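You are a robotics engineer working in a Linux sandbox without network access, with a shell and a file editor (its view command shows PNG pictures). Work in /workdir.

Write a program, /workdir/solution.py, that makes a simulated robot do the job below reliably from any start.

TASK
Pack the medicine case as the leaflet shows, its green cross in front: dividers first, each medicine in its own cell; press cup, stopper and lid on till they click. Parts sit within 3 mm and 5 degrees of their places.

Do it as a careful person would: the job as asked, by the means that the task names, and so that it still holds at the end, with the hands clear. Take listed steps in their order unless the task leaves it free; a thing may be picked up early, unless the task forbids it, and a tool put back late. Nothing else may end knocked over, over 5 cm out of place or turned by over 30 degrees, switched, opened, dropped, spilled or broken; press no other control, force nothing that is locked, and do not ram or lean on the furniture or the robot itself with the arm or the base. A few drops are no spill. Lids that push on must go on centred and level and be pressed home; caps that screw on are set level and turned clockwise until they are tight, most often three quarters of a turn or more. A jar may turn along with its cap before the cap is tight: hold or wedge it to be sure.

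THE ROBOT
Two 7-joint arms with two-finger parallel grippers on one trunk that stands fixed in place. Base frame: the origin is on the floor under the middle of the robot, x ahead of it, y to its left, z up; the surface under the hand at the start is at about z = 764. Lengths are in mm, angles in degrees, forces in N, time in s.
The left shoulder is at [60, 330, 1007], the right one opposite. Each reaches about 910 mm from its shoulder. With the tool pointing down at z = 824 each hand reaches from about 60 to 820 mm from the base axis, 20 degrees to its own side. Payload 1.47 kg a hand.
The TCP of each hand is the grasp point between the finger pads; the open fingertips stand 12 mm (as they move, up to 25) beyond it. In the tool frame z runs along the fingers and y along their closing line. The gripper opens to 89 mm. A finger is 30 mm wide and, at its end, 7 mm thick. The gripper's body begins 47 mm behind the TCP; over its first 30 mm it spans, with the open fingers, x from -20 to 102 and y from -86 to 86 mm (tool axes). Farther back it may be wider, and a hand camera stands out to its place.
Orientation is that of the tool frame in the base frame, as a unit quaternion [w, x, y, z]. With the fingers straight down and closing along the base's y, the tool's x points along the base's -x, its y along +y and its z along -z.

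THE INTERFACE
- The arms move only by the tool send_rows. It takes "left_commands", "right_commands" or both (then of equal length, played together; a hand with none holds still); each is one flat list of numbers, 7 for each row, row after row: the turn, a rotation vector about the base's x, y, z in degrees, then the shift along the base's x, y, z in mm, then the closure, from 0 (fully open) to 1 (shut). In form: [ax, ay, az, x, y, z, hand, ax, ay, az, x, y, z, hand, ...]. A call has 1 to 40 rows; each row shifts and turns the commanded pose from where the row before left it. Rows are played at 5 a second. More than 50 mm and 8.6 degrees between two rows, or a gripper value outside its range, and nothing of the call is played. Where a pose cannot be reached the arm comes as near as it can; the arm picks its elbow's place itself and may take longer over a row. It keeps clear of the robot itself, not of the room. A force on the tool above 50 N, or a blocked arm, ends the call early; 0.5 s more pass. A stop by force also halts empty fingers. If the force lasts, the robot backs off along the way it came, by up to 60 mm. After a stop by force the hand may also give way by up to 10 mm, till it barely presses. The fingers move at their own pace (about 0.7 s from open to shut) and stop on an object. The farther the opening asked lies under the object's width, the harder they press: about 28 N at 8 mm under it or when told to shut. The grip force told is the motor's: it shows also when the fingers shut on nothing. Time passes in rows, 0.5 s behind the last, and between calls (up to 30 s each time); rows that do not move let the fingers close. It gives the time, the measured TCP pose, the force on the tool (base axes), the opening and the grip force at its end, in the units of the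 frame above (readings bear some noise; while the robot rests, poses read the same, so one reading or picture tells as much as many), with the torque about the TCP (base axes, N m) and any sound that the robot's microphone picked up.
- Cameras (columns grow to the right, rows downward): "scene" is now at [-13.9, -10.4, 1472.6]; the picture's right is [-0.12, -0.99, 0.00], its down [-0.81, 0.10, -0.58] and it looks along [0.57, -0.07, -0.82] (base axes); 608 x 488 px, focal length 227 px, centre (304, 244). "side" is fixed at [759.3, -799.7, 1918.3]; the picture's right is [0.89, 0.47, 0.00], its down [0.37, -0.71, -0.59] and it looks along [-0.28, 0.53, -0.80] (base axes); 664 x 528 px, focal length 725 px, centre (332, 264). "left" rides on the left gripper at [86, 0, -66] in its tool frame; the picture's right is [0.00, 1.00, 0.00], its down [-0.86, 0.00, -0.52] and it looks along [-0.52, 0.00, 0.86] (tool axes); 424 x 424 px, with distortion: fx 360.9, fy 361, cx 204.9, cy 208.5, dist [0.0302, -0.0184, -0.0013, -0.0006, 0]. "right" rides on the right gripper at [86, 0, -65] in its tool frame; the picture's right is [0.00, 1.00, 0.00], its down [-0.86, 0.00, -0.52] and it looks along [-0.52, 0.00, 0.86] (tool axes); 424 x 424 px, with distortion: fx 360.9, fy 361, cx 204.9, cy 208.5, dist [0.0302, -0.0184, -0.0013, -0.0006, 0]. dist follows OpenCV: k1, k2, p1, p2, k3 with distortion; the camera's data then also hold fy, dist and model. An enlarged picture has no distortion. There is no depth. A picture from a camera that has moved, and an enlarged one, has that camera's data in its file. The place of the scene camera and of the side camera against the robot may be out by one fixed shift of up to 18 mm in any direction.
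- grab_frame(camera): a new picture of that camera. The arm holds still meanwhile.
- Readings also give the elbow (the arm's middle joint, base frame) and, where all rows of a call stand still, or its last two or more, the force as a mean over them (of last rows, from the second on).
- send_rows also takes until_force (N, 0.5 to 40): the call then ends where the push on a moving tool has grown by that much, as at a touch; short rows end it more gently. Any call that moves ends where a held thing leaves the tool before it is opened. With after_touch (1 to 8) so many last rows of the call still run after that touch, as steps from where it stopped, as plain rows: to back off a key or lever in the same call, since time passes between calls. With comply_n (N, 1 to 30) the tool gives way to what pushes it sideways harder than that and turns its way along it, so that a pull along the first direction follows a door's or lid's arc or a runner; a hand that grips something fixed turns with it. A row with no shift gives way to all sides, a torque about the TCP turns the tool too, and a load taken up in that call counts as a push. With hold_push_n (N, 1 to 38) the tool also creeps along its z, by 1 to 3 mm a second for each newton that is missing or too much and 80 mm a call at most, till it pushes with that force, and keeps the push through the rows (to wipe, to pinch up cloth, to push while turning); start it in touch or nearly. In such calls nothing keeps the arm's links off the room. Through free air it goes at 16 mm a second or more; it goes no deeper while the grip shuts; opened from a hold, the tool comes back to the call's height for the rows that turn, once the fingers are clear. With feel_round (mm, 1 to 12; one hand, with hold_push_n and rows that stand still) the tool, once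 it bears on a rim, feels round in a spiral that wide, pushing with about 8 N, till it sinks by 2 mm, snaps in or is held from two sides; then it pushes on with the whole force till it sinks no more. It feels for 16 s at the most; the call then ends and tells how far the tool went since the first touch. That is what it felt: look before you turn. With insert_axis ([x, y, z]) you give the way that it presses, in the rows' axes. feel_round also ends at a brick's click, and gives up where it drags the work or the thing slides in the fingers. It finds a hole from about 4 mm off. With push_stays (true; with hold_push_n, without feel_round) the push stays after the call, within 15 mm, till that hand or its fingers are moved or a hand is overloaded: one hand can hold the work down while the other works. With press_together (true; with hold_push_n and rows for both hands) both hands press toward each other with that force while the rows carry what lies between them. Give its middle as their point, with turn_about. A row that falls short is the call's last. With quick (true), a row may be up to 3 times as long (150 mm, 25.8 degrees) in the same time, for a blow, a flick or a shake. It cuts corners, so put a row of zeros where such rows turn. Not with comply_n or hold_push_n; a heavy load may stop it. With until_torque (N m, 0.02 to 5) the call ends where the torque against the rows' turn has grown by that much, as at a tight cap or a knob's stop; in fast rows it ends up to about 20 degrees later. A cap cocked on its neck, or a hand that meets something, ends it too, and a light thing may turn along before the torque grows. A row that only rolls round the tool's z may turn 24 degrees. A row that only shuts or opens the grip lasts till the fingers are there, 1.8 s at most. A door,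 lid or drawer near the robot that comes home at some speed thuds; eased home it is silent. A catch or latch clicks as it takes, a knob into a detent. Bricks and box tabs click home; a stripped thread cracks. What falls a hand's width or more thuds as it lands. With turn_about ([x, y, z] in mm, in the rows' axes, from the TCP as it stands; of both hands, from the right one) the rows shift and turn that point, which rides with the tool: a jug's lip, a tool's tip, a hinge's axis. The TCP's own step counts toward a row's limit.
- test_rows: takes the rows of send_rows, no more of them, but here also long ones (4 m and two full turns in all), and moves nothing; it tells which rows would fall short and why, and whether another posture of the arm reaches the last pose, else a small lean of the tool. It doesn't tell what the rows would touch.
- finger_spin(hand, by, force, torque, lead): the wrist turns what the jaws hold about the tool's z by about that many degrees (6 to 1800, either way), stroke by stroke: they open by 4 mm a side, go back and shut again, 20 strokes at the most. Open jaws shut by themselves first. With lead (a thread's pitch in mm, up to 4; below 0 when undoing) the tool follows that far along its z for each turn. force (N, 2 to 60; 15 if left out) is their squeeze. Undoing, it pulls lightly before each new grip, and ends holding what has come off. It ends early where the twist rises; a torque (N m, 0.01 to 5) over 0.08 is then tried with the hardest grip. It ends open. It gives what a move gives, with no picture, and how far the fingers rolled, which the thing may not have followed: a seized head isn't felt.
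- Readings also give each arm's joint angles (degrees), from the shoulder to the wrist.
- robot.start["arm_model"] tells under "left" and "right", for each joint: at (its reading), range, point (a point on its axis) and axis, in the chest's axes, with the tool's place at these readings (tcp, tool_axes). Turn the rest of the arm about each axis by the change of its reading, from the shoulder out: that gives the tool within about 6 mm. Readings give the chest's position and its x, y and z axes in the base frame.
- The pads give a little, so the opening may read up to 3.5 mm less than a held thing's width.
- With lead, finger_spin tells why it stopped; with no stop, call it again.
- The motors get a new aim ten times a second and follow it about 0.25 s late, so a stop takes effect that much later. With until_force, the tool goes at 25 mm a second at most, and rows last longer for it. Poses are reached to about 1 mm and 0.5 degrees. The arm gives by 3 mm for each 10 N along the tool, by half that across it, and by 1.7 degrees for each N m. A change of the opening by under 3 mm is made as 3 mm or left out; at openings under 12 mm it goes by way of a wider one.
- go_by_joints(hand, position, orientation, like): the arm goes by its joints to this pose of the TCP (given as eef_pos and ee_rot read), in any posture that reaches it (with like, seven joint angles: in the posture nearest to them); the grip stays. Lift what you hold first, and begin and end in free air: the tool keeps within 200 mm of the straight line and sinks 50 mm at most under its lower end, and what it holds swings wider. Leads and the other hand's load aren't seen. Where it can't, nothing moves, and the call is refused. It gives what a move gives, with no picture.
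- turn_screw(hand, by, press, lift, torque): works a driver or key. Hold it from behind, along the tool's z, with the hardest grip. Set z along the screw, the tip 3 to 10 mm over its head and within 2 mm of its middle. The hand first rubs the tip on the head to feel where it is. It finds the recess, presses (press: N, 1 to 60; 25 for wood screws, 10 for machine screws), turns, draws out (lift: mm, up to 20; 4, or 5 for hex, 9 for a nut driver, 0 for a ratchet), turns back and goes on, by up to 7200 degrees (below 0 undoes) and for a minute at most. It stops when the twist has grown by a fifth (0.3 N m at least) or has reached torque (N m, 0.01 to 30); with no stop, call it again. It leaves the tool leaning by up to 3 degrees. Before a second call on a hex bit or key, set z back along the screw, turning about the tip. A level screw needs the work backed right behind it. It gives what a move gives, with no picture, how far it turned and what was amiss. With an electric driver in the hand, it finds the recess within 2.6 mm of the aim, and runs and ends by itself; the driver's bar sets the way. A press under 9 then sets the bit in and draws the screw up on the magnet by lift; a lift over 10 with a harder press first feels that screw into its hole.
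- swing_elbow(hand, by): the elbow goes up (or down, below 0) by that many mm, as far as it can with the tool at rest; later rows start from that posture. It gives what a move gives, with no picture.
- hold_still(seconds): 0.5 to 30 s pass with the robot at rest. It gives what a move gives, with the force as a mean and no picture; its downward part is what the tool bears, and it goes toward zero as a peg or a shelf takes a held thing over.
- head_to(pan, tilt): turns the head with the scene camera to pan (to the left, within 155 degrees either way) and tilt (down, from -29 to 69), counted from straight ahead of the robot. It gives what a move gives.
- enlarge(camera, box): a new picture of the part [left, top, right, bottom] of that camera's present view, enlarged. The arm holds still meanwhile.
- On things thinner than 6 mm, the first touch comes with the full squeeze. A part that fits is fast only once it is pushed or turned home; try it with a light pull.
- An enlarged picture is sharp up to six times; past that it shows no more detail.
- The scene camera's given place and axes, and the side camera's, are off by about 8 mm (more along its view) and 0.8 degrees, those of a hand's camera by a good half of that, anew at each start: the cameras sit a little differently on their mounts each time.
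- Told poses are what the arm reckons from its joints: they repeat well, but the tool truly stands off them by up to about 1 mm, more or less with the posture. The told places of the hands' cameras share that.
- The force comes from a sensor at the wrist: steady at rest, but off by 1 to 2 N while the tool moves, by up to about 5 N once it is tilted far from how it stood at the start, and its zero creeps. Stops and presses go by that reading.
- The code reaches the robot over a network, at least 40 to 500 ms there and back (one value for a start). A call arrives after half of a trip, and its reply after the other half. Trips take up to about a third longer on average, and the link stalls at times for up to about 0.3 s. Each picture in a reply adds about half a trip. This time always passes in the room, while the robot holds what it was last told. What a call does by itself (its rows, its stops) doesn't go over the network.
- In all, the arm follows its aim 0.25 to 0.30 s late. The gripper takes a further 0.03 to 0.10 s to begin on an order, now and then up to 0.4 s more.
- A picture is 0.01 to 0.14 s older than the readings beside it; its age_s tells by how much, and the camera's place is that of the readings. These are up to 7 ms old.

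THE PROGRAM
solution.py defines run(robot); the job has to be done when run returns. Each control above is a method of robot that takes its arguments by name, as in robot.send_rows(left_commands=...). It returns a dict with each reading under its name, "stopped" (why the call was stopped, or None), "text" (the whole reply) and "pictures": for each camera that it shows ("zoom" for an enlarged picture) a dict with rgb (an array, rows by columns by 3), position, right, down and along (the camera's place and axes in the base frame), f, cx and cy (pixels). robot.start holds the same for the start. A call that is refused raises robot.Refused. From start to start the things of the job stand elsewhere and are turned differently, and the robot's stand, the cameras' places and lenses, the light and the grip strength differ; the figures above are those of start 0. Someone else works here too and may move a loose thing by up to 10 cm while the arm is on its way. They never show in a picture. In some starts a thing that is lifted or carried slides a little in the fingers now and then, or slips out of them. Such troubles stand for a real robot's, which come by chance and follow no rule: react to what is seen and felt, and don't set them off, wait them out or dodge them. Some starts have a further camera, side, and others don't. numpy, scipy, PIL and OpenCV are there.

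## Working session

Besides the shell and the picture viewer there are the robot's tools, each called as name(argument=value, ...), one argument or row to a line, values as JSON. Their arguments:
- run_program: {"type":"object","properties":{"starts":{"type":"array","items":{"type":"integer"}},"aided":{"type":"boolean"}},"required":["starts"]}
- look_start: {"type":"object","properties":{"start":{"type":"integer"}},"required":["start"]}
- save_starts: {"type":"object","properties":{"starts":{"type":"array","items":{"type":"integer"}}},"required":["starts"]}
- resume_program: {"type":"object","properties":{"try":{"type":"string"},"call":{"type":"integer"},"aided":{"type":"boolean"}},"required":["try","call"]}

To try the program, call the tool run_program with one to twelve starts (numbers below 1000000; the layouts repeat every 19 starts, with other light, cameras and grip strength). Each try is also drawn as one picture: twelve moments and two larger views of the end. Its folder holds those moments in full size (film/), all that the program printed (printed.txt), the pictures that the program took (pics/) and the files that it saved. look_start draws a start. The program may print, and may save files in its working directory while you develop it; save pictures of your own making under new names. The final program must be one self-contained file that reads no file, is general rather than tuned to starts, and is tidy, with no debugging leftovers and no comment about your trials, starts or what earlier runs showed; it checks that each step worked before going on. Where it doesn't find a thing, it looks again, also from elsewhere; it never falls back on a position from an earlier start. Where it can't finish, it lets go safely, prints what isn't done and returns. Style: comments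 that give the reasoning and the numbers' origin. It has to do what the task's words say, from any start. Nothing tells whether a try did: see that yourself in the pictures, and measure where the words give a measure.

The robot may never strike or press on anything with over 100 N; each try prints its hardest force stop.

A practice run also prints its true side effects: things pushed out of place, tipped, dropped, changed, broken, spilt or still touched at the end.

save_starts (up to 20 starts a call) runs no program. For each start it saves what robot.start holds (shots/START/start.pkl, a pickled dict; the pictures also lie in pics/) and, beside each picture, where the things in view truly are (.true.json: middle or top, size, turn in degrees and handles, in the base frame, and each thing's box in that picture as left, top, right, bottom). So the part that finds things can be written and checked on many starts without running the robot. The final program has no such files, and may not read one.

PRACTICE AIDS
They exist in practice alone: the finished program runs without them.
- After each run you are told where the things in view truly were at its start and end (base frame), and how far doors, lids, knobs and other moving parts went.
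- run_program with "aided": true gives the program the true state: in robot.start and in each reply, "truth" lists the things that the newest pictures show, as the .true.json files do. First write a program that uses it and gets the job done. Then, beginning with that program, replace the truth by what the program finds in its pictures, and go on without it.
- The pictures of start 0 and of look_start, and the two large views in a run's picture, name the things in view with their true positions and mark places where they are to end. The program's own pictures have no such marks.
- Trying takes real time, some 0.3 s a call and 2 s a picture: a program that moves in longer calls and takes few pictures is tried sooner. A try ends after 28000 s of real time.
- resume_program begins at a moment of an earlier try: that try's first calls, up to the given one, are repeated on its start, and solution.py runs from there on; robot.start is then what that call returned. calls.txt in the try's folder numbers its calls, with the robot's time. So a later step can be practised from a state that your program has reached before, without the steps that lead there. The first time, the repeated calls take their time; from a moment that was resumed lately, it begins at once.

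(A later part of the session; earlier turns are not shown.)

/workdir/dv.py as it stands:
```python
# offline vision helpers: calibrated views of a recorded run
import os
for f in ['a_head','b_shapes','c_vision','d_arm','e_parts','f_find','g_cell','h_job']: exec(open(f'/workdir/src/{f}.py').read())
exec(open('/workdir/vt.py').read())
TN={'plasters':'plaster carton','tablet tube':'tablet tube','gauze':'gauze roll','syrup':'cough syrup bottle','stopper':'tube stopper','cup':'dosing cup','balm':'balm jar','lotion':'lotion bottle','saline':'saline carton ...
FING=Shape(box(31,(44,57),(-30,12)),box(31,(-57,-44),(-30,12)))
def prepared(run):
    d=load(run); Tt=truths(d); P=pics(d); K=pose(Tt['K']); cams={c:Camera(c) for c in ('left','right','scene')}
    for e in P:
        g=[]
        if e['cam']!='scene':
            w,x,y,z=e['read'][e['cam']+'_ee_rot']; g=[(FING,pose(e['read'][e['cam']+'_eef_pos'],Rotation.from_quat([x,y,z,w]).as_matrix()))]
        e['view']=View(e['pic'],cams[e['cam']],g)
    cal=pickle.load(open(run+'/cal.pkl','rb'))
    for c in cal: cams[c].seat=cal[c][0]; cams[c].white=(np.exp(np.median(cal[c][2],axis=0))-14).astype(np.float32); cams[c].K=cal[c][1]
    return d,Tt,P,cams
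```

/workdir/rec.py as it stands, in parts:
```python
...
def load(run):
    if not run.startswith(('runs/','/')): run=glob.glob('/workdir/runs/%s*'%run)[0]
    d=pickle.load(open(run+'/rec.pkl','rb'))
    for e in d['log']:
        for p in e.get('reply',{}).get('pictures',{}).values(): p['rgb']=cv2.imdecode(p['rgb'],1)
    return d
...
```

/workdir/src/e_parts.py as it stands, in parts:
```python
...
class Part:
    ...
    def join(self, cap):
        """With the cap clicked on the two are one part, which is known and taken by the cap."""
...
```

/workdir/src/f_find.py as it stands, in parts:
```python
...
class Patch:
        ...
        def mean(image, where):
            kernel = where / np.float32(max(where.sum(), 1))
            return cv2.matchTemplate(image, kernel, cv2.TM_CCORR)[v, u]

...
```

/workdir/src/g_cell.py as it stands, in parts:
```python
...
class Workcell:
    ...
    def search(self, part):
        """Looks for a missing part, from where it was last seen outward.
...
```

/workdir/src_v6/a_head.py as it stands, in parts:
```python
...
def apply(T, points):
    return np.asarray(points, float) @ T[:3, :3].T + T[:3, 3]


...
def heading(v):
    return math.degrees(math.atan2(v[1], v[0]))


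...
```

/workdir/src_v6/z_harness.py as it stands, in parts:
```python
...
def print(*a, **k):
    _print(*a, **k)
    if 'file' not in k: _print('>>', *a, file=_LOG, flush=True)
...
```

```bash
cd /workdir && tail -22 runs/022_start129/log.txt | cut -c1-150; for s in 127 133; do echo == $s; grep -B28 -A6 "does not go in" runs/022_start$s/log.txt | sed 's/short divider/sd/g' | cut -c1-140; done
```

```text
c583 t935 measure lid at [783.3  59.2 770.2] tilt 0.0 e0.53 c0.81 s2.0 True
c583 t935 way up lid 0.0 11.4
c583 t935 off lid [156.   -0.8 -34.5] 0.2
c583 t935 off lid [156.   -0.8 -34.5] 0.2
c583 t935 plan lid left 5.3 79 True False 20
c586 t942 hover lid at [783.   59.4 771.7] tilt 0.0 e0.68 c0.75 s1.0
c589 t946 closed lid False 80.0 27.0 [-0.2  0.3  0.6 -0.  -0.  -0. ]
c589 t946 off lid [156.   -0.8 -34.5] 0.2
c598 t958 held lid at [627.4  58.8 875.6] tilt 0.2 e0.50 c0.76 s1.2 [ 0.5  0.8 -0.7 -0.1  0.1  0.2]
c601 t967 held lid at [628.4  59.3 815.9] tilt 0.5 e0.50 c0.73 s0.9 [-0.1 -0.   0.3  0.2  0.3  0.1]
c603 t976 down lid 2.0 [-0.8  0.3  1.8] [-0.  -0.2  2.   0.1 -0.1 -0.1]
c604 t977 press  3.8 0.6 [-0.1 -0.2  0.   0.1 -0.2  0.1] [-1.9  1.5] 0
c605 t979 press  6.9 0.8 [ 0.2  0.3  0.  -0.2  0.4 -0. ] [-2.5  0. ] 0
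c606 t980 press  11.3 0.5 [ 0.6 -0.3  0.  -0.1 -0.1 -0.2] [-2.9  0.9] 0
c607 t982 press  18.2 0.2 [ 0.8 -0.6  0.  -0.1 -0.5 -0.2] [-4.7  3.2] 0
c608 t983 press  22.8 0.0 [ 1.1 -0.6  0.  -0.3 -0.2 -0.3] [-3.4  1.9] 0
c609 t984 press  19.1 -4.1 [ 0.9 -0.3  0.  -0.   0.4 -0. ] [-0.4  0.2] 0
  [c611 heard] snap
c614 t989 inspect lid at [628.1  60.1 806. ] tilt 0.0 e0.51 c0.76 s1.7
c614 t989 off lid [-1.   0.2  1.9] 0.1
>> The case is packed and shut.
>> wall 2528 s, cpu 213 s, 618 calls, 169 pictures
== 127
c89 t182 held long divider at [481.1 -40.3 816.1] tilt 0.4 e0.68 c0.57 s1.0 [ 0.  -0.3 -0.8 -0.   0.3 -0.2]
c91 t189 down long divider 2.3 [0.1 0.5 1.1] [ 0.2 -0.4  2.3  0.1 -0.   0.1]
c96 t193 inspect long divider at [481.7 -41.3 777.1] tilt 0.0 e0.68 c0.53 s1.0
c96 t193 off long divider [ 0.4 -0.7  1.6] 0.1
c101 t204 measure sd 1 at [511.6 169.4 771.4] tilt 0.0 e0.70 c0.49 s1.3 True
c101 t204 way up sd 1 0.0 9.1
c101 t204 off sd 1 [ 30.4 260.7  -4.2] 90.0
c101 t204 plan sd 1 left 1.1 3 True False 0
c103 t210 hover sd 1 at [511.9 169.  771.8] tilt 0.0 e0.73 c0.70 s0.8
c106 t216 closed sd 1 False 2.8 24.6 [-0.  -0.5  0.1 -0.1  0.2 -0.1]
c113 t226 held sd 1 at [483.7 -91.  837.1] tilt 1.0 e0.70 c0.71 s0.9 [ 2.6 -0.1 -0.9  0.9  0.5  0.5]
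c116 t232 held sd 1 at [480.7 -90.2 815. ] tilt 0.4 e0.69 c0.65 s0.9 [-0.2 -1.2  0.8  0.2  0.5  0.7]
c118 t236 down sd 1 32.1 [ 0.2 -0.1  0.5] [ 0.  -0.4 32.1  0.   0.4 -0.1]
c119 t237 down sd 1 32.5 [ 0.1 -0.6  1.1] [-0.1 -0.3 32.5 -0.1  0.2 -0.1]
c122 t238 held sd 1 at [481.9 -90.7 815.6] tilt 0.2 e0.69 c0.65 s0.9 [ 0.1 -0.2 -0.3  0.   0.1  0.3]
c124 t242 down sd 1 29.7 [ 0.2 -0.2  0.1] [ 0.   1.1 29.7  0.  -0.1 -0.3]
c125 t244 down sd 1 29.0 [-0.4  0.8  0.5] [-0.1  0.5 29.   0.   0.   0. ]
c126 t245 down sd 1 29.1 [-0.1  0.6  1.1] [ 0.  -0.2 29.1  0.   0.   0. ]
c129 t246 held sd 1 at [483.  -91.5 815.9] tilt 0.6 e0.68 c0.68 s0.9 [ 0.3  0.6 -0.  -0.2  0.4  0.6]
c131 t250 down sd 1 32.4 [ 0.  -0.4  0.1] [ 0.1 -1.1 32.4 -0.2 -0.2  0.2]
c132 t252 down sd 1 32.2 [-0.4 -0.7  0.8] [ 0.2  0.  32.2 -0.2 -0.1  0.2]
c135 t253 held sd 1 at [482.  -91.4 815.4] tilt 0.7 e0.65 c0.66 s1.0 [ 0.4 -0.9  0.2 -0.2  0.5  0.6]
c137 t257 down sd 1 31.8 [-0.2  0.5  0.5] [ 0.1  0.1 31.8  0.  -0.1  0. ]
c138 t258 down sd 1 31.1 [-0.7 -0.4  0.5] [ 0.1  0.3 31.1  0.3  0.2 -0.2]
c139 t260 down sd 1 30.6 [-0.1  0.6 -0.2] [ 0.3  0.  30.6  0.   0.3 -0.3]
c142 t261 held sd 1 at [481.7 -90.1 815.3] tilt 0.3 e0.68 c0.66 s0.9 [-1.1  0.2  0.5 -0.1 -0.4  0.3]
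c144 t265 down sd 1 30.3 [0.1 0.4 0.6] [-0.4 -0.1 30.3  0.3 -0.2  0.3]
c145 t266 down sd 1 30.2 [-0.2  0.4  0.6] [-0.  -0.2 30.2  0.4 -0.2  0.3]
>> sd 1: the sd 1 does not go in
c157 t285 measure sd 1 at [482.4 -93.8 808.5] tilt 1.4 e0.59 c0.80 s1.9 True
c157 t285 way up sd 1 1.4 9.2
c157 t285 off sd 1 [ 0.4 -2.7 32.2] 2.5
c157 t285 plan sd 1 right 0.0 3 True False 1
c160 t291 hover sd 1 at [482.1 -93.3 808.1] tilt 1.4 e0.70 c0.71 s0.9
c163 t297 closed sd 1 False 2.8 24.7 [-0.2 -0.1 -0.5 -0.   0.2  0. ]
== 133
c106 t202 closed sd 1 False 2.9 24.8 [-0.1 -0.4  0.4  0.   0.2  0.1]
c113 t210 held sd 1 at [435.  -41.  833.2] tilt 0.3 e0.78 c0.68 s0.9 [ 3.  -0.3  2.3  0.1 -0.   0.4]
c116 t216 held sd 1 at [431.8 -40.9 815.3] tilt 0.2 e0.75 c0.66 s1.0 [ 0.1 -0.2 -0.3  0.3  0.3  0.2]
c118 t223 down sd 1 -0.4 [-0.1 -0.3  0.7] [ 0.6 -0.5 -0.4  0.1 -0.3 -0.3]
c123 t227 inspect sd 1 at [429.7 -41.5 774.1] tilt 0.0 e0.66 c0.80 s1.4
c123 t227 off sd 1 [-1.9 -0.7 -0.9] 0.2
c128 t237 measure sd 2 at [417.  220.3 772. ] tilt 0.0 e0.61 c0.61 s1.5 True
c128 t237 way up sd 2 0.0 9.0
c128 t237 off sd 2 [-14.7 210.3  -3. ] 89.8
c128 t237 plan sd 2 left 0.8 3 True False 0
c130 t244 hover sd 2 at [416.8 219.4 772.2] tilt 0.0 e0.67 c0.70 s0.8
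c133 t250 closed sd 2 False 2.9 25.0 [ 0.4 -0.3  0.1  0.2  0.1  0.1]
c140 t259 held sd 2 at [434.2   9.6 833.5] tilt 0.5 e0.80 c0.74 s1.4 [ 1.7  0.   1.5  0.1 -0.3  0.2]
c143 t262 held sd 2 at [431.6   9.2 816.1] tilt 0.2 e0.83 c0.75 s1.3 [-0.1  0.2 -0.5  0.1 -0.1  0. ]
c145 t266 down sd 2 30.7 [-0.4  0.6  0. ] [ 1.   0.3 30.7 -0.1 -0.   0.2]
c146 t267 down sd 2 30.4 [-0.1  0.3  0.1] [-0.1 -0.1 30.4 -0.1 -0.2  0.1]
c149 t268 held sd 2 at [433.1   7.5 814.7] tilt 0.5 e0.84 c0.78 s1.3 [ 0.3 -0.3  0.8 -0.3  0.2 -0.1]
c151 t272 down sd 2 32.0 [ 0.1 -0.1  1.2] [-0.5 -0.7 32.   0.1 -0.1 -0.2]
c152 t274 down sd 2 31.5 [0.2 0.2 1.5] [ 1.  -0.4 31.5 -0.  -0.1 -0.1]
c155 t274 held sd 2 at [432.3   5.6 816.4] tilt 0.1 e0.85 c0.75 s1.4 [-0.2  0.1 -0.4  0.1  0.3  0. ]
c157 t278 down sd 2 30.7 [-0.2  2.1  0.3] [-0.8  1.  30.7  0.2  0.2 -0.1]
c158 t280 down sd 2 30.4 [0.  0.7 0.7] [ 0.4 -0.6 30.4  0.3  0.2 -0.1]
c161 t280 held sd 2 at [430.7   8.1 813.9] tilt 0.3 e0.82 c0.73 s1.4 [ 0.3 -1.   0.7 -0.1  0.1  0.1]
c163 t284 down sd 2 32.1 [0.4 0.3 0.4] [-0.1 -0.8 32.1 -0.2  0.1  0.1]
c164 t286 down sd 2 32.1 [0.3 0.  0.4] [-0.3 -0.3 32.1 -0.2  0.1  0.1]
c167 t286 held sd 2 at [430.4   7.1 814.9] tilt 0.6 e0.81 c0.73 s1.4 [-0.1  0.   0.4 -0.3 -0.1  0. ]
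c169 t290 down sd 2 31.5 [0.  0.1 0.4] [ 0.1  0.1 31.5  0.1  0.3  0. ]
c170 t292 down sd 2 31.5 [-0.1  0.   0.5] [ 0.1 -0.2 31.5  0.1  0.3  0. ]
>> sd 2: the sd 2 does not go in
  [c178 stopped] stopped in row 5 (left hand): the held thing left the tool; the commanded pose is now the 
c186 t316 stock sd 2 at [ 571.4 -167.4  772.3] tilt 4.6 e0.87 c0.63 s1.0
c197 t334 measure sd 2 at [ 571.9 -170.1  772.2] tilt 0.0 e0.73 c0.80 s4.0 True
c197 t334 way up sd 2 0.0 0.3
c201 t355 measure sd 2 at [ 571.8 -170.2  771.9] tilt 0.0 e0.78 c0.79 s2.0 True
c201 t355 way up sd 2 0.0 0.4
```

```bash
cd /workdir && cat > t77.py <<'EOF'
exec(open('/workdir/off.py').read())
import re
# number of line-up tries for each divider insertion
cnt=collections.Counter()
for run in sorted(glob.glob('runs/01[89]_*')+glob.glob('runs/02[012]_*')):
    L=open(run+'/log.txt').read().split('\n'); n=0; last=None; name=None
    for l in L:
        m=re.match(r'c\d+ t\d+ (\w+) (.*)',l)
        if m and m[1]=='plan': n=0
        if m and m[1]=='down' and last=='held': n+=1
        if m and m[1]=='inspect' and n: cnt[(m[2].split(' at ')[0].rstrip(' 123'),n)]+=1; n=0
        if 'does not go in' in l: cnt[(l[3:].split(':')[0].rstrip(' 123'),9)]+=1; n=0; print(run,l)
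        if m: last=m[1]
for k in sorted(set(k for k,_ in cnt)): print(k,{n:c for (q,n),c in sorted(cnt.items()) if q==k})
for run,rng in (('022_start127',(113,146)),('022_start133',(140,171))):
    d=load('runs/'+run)
    for i in range(*rng):
        e=d['log'][i]; r=e.get('reply',{})
        if e['call']=='enlarge' and e['kw']['camera']=='left':
            T=r.get('truth') or []
            print(i,[(t['name'][:7],t['centre'],t['yaw'],t.get('tilt')) for t in T if ('short' in t['name'] and t['centre'][2]>800) or 'medicine case' in t['name'] or 'long' in t['name']], np.round(r['left_eef_pos'],1))
EOF
OMP_NUM_THREADS=1 python3 t77.py
```

```text
runs/018_start81 >> short divider 1: the short divider 1 does not go in
runs/018_start83 >> lid: the lid does not go in
runs/021_start118 >> short divider 2: the short divider 2 does not go in
runs/022_start127 >> short divider 1: the short divider 1 does not go in
runs/022_start133 >> short divider 2: the short divider 2 does not go in
balm {1: 41}
cup {1: 31}
eye drops {1: 39}
gauze {1: 46}
lid {1: 40, 2: 1, 4: 1, 9: 1}
long divider {1: 48}
lotion {1: 44}
plasters {1: 49}
saline {1: 40}
short divider {1: 151, 2: 5, 3: 10, 4: 2, 5: 2, 9: 4}
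stopper {1: 10}
syrup {1: 72}
tablet tube {1: 96}Traceback (most recent call last):
  File "/workdir/t77.py", line 21, in <module>
    print(i,[(t['name'][:7],t['centre'],t['yaw'],t.get('tilt')) for t in T if ('short' in t['name'] and t['centre'][2]>800) or 'medicine case' in t['name'] or 'long' in t['name']], np.round(r['left_eef_pos'],1))
                                                                                                                                                                                              ~^^^^^^^^^^^^^^^^
KeyError: 'left_eef_pos'
```

```bash
cd /workdir && cat > t78.py <<'EOF'
exec(open('/workdir/off.py').read())
import re,sys
for run in sorted(glob.glob('runs/01[89]_*')+glob.glob('runs/02[02]_*')):
    txt=open(run+'/log.txt').read()
    if not re.search(r'down short divider \d (2[2-9]|3\d)\.',txt): continue
    d=pickle.load(open(run+'/rec.pkl','rb')); S=d['snaps']; L=[l for l in txt.split('\n') if re.match(r'c\d+ t',l)]
    assert len(L)==len(S)
    out=[]; 
    for k,(s,l) in enumerate(zip(S,L)):
        if s['tag'].startswith('plan'):
            if len(out)>1: print(run[5:],'\n'.join(out))
            out=[]
        if s['tag'].startswith('held short') and S[k+1]['tag'].startswith('down'):
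            i=s['i']; T=[t for j in (i-2,i-1) for t in d['log'][j]['reply'].get('truth') or []]
            sh=[t for t in T if 'short' in t['name'] and t['centre'][2]>815]; lg=[t for t in T if 'long' in t['name']]
            m=k+1
            while S[m+1]['tag'].startswith('down'): m+=1
            left=L[m].split()[6]
            est=np.array(re.search(r'at \[(.*?)\]',l)[1].split(),float)
            K=s['case']
            if sh and lg:
                tr=np.array(sh[-1]['centre']); tk=np.array(lg[-1]['centre'])
                out.append('   %s est-true part %s case %s yaw true part %.0f case %.0f est case %.1f left %s'%(s['tag'][-1],(est-tr)[:2].round(1),(K[:3,3]-tk)[:2].round(1),(sh[-1]['yaw']+90)%180-90,(lg[-1]['yaw'])%180-90,heading(K[:3,0]),left))
EOF
OMP_NUM_THREADS=1 python3 t78.py | head -90
```

```text
018_start81    1 est-true part [-1.2  2.4] case [-0.9  0.8] yaw true part 0 case 0 est case -0.3 left 31.7
   1 est-true part [-1.2  3. ] case [-0.9  0.7] yaw true part 2 case 0 est case -0.4 left 30.3
   1 est-true part [-1.1  3.5] case [-0.9  1.4] yaw true part 2 case 0 est case -0.2 left 29.6
   1 est-true part [-1.5  3.3] case [-0.9  1.1] yaw true part 2 case 0 est case -0.3 left 26.6
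   1 est-true part [-2.5  1.8] case [0.1 0.1] yaw true part 2 case 0 est case -0.3 left 31.8
018_start86    3 est-true part [0.1 0.5] case [ 0.  -0.2] yaw true part 0 case 0 est case -0.1 left 30.4
   3 est-true part [-0.3  0.4] case [-0.2 -0. ] yaw true part 0 case 0 est case 0.2 left 31.3
   3 est-true part [0.5 0. ] case [-0.2 -0. ] yaw true part 0 case 0 est case 0.2 left 1.9
019_start107    2 est-true part [-0.6 -0.3] case [-0.7 -1.2] yaw true part 0 case 0 est case -0.0 left 29.6
   2 est-true part [-0.8 -1.4] case [-0.5 -1.6] yaw true part 0 case 0 est case -0.1 left 29.2
   2 est-true part [-0.4 -1.4] case [-0.6 -2.2] yaw true part 0 case 0 est case -0.1 left 33.2
   2 est-true part [ 0.2 -0.3] case [-0.5 -1.8] yaw true part 0 case 0 est case -0.1 left -0.1
019_start89    2 est-true part [0.2 1.6] case [0.4 0.3] yaw true part 1 case 1 est case 0.4 left 32.2
   2 est-true part [0.7 1. ] case [0.3 0.2] yaw true part 1 case 1 est case 0.4 left 34.6
   2 est-true part [0.2 1.5] case [ 0.5 -0.1] yaw true part 1 case 1 est case 0.3 left 1.4
019_start89    3 est-true part [-0.1  1.5] case [-0.1  0.7] yaw true part 1 case 1 est case 0.4 left 31.6
   3 est-true part [0.2 1.4] case [0.2 0.8] yaw true part 1 case 0 est case 0.3 left 1.3
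020_start116    2 est-true part [0.8 1.5] case [0.2 0.4] yaw true part 1 case 0 est case 0.3 left 30.3
   2 est-true part [0.3 1.8] case [-0.   0.5] yaw true part 1 case 0 est case 0.4 left 33.2
   2 est-true part [0.1 1.8] case [0.1 0.4] yaw true part 1 case 0 est case 0.4 left -0.3
020_start120    1 est-true part [0.4 1.4] case [0.3 1.1] yaw true part 0 case 0 est case -0.3 left 31.7
   1 est-true part [1.  2.9] case [0.2 0.4] yaw true part 1 case -1 est case -0.4 left 31.7
   1 est-true part [0.  2.6] case [0.  0.9] yaw true part 1 case -1 est case -0.4 left 29.1
   1 est-true part [-0.1  1.9] case [-0.3  1.2] yaw true part 2 case -1 est case -0.3 left 0.6
020_start120    3 est-true part [-0.1  0.8] case [0.4 0.8] yaw true part 1 case 0 est case 0.7 left 31.5
   3 est-true part [0.2 0.8] case [0.4 0.1] yaw true part 2 case 0 est case 0.7 left 31.6
   3 est-true part [0.7 1.4] case [0.6 0.4] yaw true part 2 case 0 est case 0.6 left 1.8
020_start123    3 est-true part [-1.   0.7] case [-0.5  0.3] yaw true part 2 case 1 est case 0.6 left 30.1
   3 est-true part [-0.9 -0.5] case [-0.5  0.1] yaw true part 2 case 1 est case 0.6 left 31.7
   3 est-true part [-1.2  0. ] case [-0.5 -0.4] yaw true part 2 case 1 est case 0.5 left 1.5
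022_start125    1 est-true part [0.3 0.4] case [-0.1 -0.3] yaw true part 1 case 0 est case 0.2 left 31.6
   1 est-true part [-0.5  0.6] case [-0.1 -0.7] yaw true part 1 case 0 est case 0.0 left 29.6
   1 est-true part [0.2 0.3] case [ 0.  -0.8] yaw true part 1 case 0 est case 0.1 left 31.9
   1 est-true part [-0.4 -0.6] case [ 0.1 -0.9] yaw true part 1 case 0 est case 0.1 left 31.2
   1 est-true part [ 0.3 -0.7] case [-0.3 -0.4] yaw true part 0 case 0 est case 0.4 left 0.8
022_start125    2 est-true part [ 0.5 -0.5] case [ 0.3 -0.4] yaw true part 0 case 0 est case 0.2 left 31.0
   2 est-true part [ 0.5 -0.7] case [ 0.5 -0.6] yaw true part 0 case 0 est case 0.1 left 30.8
   2 est-true part [ 0.1 -0.2] case [ 0.6 -0.8] yaw true part 0 case 0 est case 0.1 left 0.8
022_start127    1 est-true part [1.7 0.8] case [ 2.1 -0.2] yaw true part 1 case 0 est case -0.2 left 32.5
   1 est-true part [0.9 1.3] case [ 1.5 -0.8] yaw true part 1 case 0 est case -0.3 left 29.1
   1 est-true part [2.  0.5] case [ 2.5 -0.8] yaw true part 1 case 0 est case -0.3 left 32.2
   1 est-true part [2.  1.6] case [1.5 0.2] yaw true part 2 case 0 est case -0.3 left 30.6
   1 est-true part [0.7 2.9] case [ 2.2 -0.4] yaw true part 2 case 0 est case 0.2 left 30.2
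022_start128    1 est-true part [-2.  0.] case [-1.6 -2.4] yaw true part 0 case 0 est case -0.3 left 30.5
   1 est-true part [-1.2  0. ] case [-1.6 -2.4] yaw true part 0 case 0 est case -0.3 left -3.1
022_start128    3 est-true part [-1.5  0.5] case [-2.1  0.1] yaw true part 1 case 0 est case -0.3 left 29.4
   3 est-true part [-1.4  1.2] case [-2.1  0.4] yaw true part 0 case 0 est case -0.3 left 28.9
   3 est-true part [-1.5  0.6] case [-2.3  0.4] yaw true part 1 case 0 est case -0.1 left -1.1
022_start129    3 est-true part [-1.6 -2.9] case [-0.5 -0.9] yaw true part -1 case 0 est case -0.3 left 32.4
   3 est-true part [-1.2 -2.4] case [-0.4 -0.8] yaw true part -2 case 0 est case -0.2 left 33.2
   3 est-true part [-0.9 -3. ] case [-0.5 -0.8] yaw true part -2 case 0 est case -0.2 left 33.4
   3 est-true part [-1.5 -2.8] case [-1.  -1.6] yaw true part -2 case 0 est case 0.2 left 33.0
   3 est-true part [-0.9 -2.1] case [-0.4 -1.1] yaw true part -1 case 0 est case 0.3 left 1.1
022_start130    1 est-true part [-0.7  0.4] case [-0.9  0.6] yaw true part 0 case 0 est case -0.0 left 34.2
   1 est-true part [0.1 0.8] case [-0.8  0.5] yaw true part 0 case 0 est case 0.0 left -0.6
022_start133    2 est-true part [ 1.6 -0.8] case [ 1.3 -1.2] yaw true part 0 case 0 est case -0.2 left 30.4
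   2 est-true part [1.1 0.5] case [ 1.6 -2.5] yaw true part 0 case 0 est case -0.3 left 31.5
   2 est-true part [ 1.3 -0.4] case [ 1.3 -2. ] yaw true part 0 case 0 est case -0.4 left 30.4
   2 est-true part [1.7 1.1] case [ 1.5 -2.2] yaw true part 0 case 0 est case -0.3 left 32.1
   2 est-true part [1.4 1.1] case [ 1.4 -2.6] yaw true part 0 case 0 est case -0.3 left 31.5
```

```bash
cd /workdir && cat > t79.py <<'EOF'
exec(open('/workdir/off.py').read())
import re,sys
R=[]
for run in sorted(glob.glob('runs/01[89]_*')+glob.glob('runs/02[02]_*')):
    txt=open(run+'/log.txt').read()
    d=pickle.load(open(run+'/rec.pkl','rb')); S=d['snaps']; L=[l for l in txt.split('\n') if re.match(r'c\d+ t',l)]
    n=0
    for k,(s,l) in enumerate(zip(S,L)):
        if s['tag'].startswith('plan'): n=0
        if s['tag'].startswith('held') and 'divider' in s['tag'] and k+1<len(S) and S[k+1]['tag'].startswith('down'):
            m=k+1
            while S[m+1]['tag'].startswith('down'): m+=1
            w=L[m].split(); left=float(w[6] if 'short' in s['tag'] else w[5])
            a=[a for a in S[k+1]['arms'] if a[5]][0]; H=a[7]; half=52.5 if 'short' in s['tag'] else 99.5
            ends=apply(H,[[0,-half,0],[0,half,0]]); ends=ends[np.argsort(ends[:,0])]
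            mid=apply(H,a[6][0])
            R.append((half,n,left<22,ends[0,1],ends[1,1],mid[1],mid[0],run[5:],ends[0,0])); n+=1
pickle.dump(R,open('/tmp/R.pkl','wb'))
for half in (52.5,99.5):
  for ok in (True,False):
    A=np.array([r[3:6] for r in R if r[0]==half and r[2]==ok and r[1]==0])
    if len(A): print(half,ok,len(A),'mean',A.mean(0),'sd',A.std(0),'max|end| pct',np.percentile(np.abs(A[:,:2]).max(1),[10,50,75,90,100]))
for r in R:
    if r[0]<60 and (not r[2] or r[1]): print(r[7],r[1],r[2],np.round(r[3:6],1),round(r[8]))
EOF
OMP_NUM_THREADS=1 python3 t79.py | head -80
```

```text
52.5 True 127 mean [-0.3   0.07  0.1 ] sd [1.18 0.84 0.89] max|end| pct [0.32 0.9  1.44 1.99 3.59]
52.5 False 17 mean [-1.28 -0.25 -0.37] sd [1.83 0.83 1.06] max|end| pct [0.38 1.47 2.61 3.41 4.81]
99.5 True 48 mean [0.11 0.22 0.2 ] sd [1.08 0.88 0.69] max|end| pct [0.29 0.96 1.32 1.91 2.37]
018_start81 0 False [-4.8 -1.  -1.9] -79
018_start81 1 False [-5.  -0.8 -1.8] -79
018_start81 2 False [-4.8 -0.8 -1.8] -79
018_start81 3 False [-4.8 -0.8 -1.8] -80
018_start81 4 False [-3.6 -0.6 -1.2] -81
018_start86 0 False [-1.3 -0.9 -0.9] -27
018_start86 1 False [-0.6 -0.5 -0.2] -28
018_start86 2 True [-1.1 -1.  -0.7] -27
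019_start107 0 False [-0.   0.4  0.3] -26
019_start107 1 False [-0.2  0.3  0.2] -26
019_start107 2 False [0.3 0.7 0.6] -26
019_start107 3 True [0.  0.5 0.4] -26
019_start89 0 False [-2.6 -1.5 -1.8] -27
019_start89 1 False [-2.6 -1.5 -1.8] -27
019_start89 2 True [-2.1 -0.9 -1.4] -27
019_start89 0 False [-3.  -1.1 -1.4] -80
019_start89 1 True [-2.8 -0.8 -1.1] -78
020_start116 0 False [-2.7 -1.8 -2.3] -27
020_start116 1 False [-2.7 -1.9 -2.3] -27
020_start116 2 True [-2.8 -2.2 -2.4] -26
020_start120 0 False [-2.3 -0.2 -0.5] -79
020_start120 1 False [-3.4  0.5 -0.4] -77
020_start120 2 False [-4.3  0.1 -0.8] -78
020_start120 3 True [-2.7 -0.3 -0.7] -79
020_start120 0 False [-1.1  0.6  0.4] -79
020_start120 1 False [-1.1  0.6  0.3] -79
020_start120 2 True [-2.1  0.5 -0.1] -78
020_start123 0 False [-1.4  0.6  0.2] -80
020_start123 1 False [-0.1  0.9  1. ] -80
020_start123 2 True [0.4 0.7 0.8] -79
022_start125 0 False [-1.1  0.1  0. ] -78
022_start125 1 False [-1.1  0.1  0. ] -78
022_start125 2 False [-1.3  0.4  0.2] -78
022_start125 3 False [0.  0.3 0.6] -78
022_start125 4 True [0.3 0.7 1. ] -78
022_start125 0 False [-0.1 -0.1  0.2] -25
022_start125 1 False [-0.5 -0.4 -0.1] -25
022_start125 2 True [0.3 0.2 0.7] -24
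022_start127 0 False [-2.4 -0.3 -0.3] -77
022_start127 1 False [-2.9 -0.2 -0.4] -76
022_start127 2 False [-2.8  0.9  0.4] -76
022_start127 3 False [-4.3  0.5 -0.4] -76
022_start127 4 False [-4.3  1.  -0.1] -77
022_start128 0 False [0.1 0.4 0.3] -26
022_start128 1 True [0.2 0.7 0.4] -26
022_start128 0 False [-1.6 -0.1 -0.5] -79
022_start128 1 False [-1.3 -0.  -0.5] -79
022_start128 2 True [-0.8  1.1  0.4] -79
022_start129 0 False [4.1 1.4 2.2] -80
022_start129 1 False [4.7 1.3 2.3] -80
022_start129 2 False [4.4 1.3 2.2] -80
022_start129 3 False [4.4 1.2 2.2] -80
022_start129 4 True [3.7 1.5 2.1] -80
022_start130 0 False [-1.5 -1.1 -0.4] -26
022_start130 1 True [-1.7 -1.4 -0.7] -26
022_start133 0 False [0.  0.4 0.2] -24
022_start133 1 False [-0.3 -0.  -0.2] -24
022_start133 2 False [-0.2  0.1 -0.1] -24
022_start133 3 False [-1.2 -0.8 -1.2] -24
022_start133 4 False [-1.2 -0.7 -1.3] -24
```

```bash
cd /workdir; ls; wc -l src/*; cat build.sh; cat final.py
```

```text
__pycache__
build.sh
collect.py
devlib.py
dv.py
ed.py
final.py
log.txt
off.py
pics
rec.py
replay.py
runs
sheet.py
shots
solution.py
src
src_v1
src_v2
src_v3
src_v4
src_v5
src_v6
start0
t1.py
t10.py
t11.py
t12.py
t13.py
t14.py
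t15.py
t16.py
t17.py
t18.py
t19.py
t2.py
t20.py
t21.py
t3.py
t30.py
t31.py
t32.py
t33.py
t34.py
t35.py
t36.py
t37.py
t38.py
t39.py
t39_0.pkl
t39_1.pkl
t39b.py
t4.py
t40.py
t41.py
t41_0.pkl
t41_1.pkl
t41b.py
t42.py
t43.py
t44.py
t45.py
t46.py
t47.py
t48.py
t49.py
t5.py
t50.py
t51.py
t52.py
t53.py
t54.py
t55.py
t56.py
t57.pkl
t57.py
t58.py
t59.py
t6.py
t60.py
t61.py
t62.py
t63.py
t64.py
t65.py
t66.py
t67.py
t68.py
t7.py
t70.py
t71.py
t72.py
t73.py
t74.py
t75.py
t76.py
t77.py
t78.py
t79.py
t8.py
t9.py
tr.py
v
vt.py
    82 src/a_head.py
   168 src/b_shapes.py
   269 src/c_vision.py
   238 src/d_arm.py
   180 src/e_parts.py
   239 src/f_find.py
   511 src/g_cell.py
   679 src/h_job.py
    38 src/z_chaos.py
    43 src/z_drag.py
    56 src/z_harness.py
  2503 total
#!/bin/sh
cd /workdir && cat src/[a-h]_*.py src/z_harness.py "$@" > solution.py && python3 -m py_compile solution.py && wc -l solution.py
# builds the tidy solution.py: the sources without their development notes
import ast, glob, re, sys
src=''.join(open(f).read() for f in sorted(glob.glob('/workdir/src/[a-h]_*.py')))
lines=src.split('\n'); drop=set()
for n in ast.walk(ast.parse(src)):
    if isinstance(n,ast.Expr) and isinstance(n.value,ast.Call) and getattr(n.value.func,'attr','')=='note': drop|=set(range(n.lineno-1,n.end_lineno))
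    if isinstance(n,ast.FunctionDef) and n.name=='note': drop|=set(range(n.lineno-2,n.end_lineno))
out='\n'.join(l for i,l in enumerate(lines) if i not in drop)
assert 'note(' not in out
compile(out,'solution.py','exec'); open(sys.argv[1] if len(sys.argv)>1 else '/workdir/solution.py','w').write(out)
print(out.count('\n'),'lines')
```

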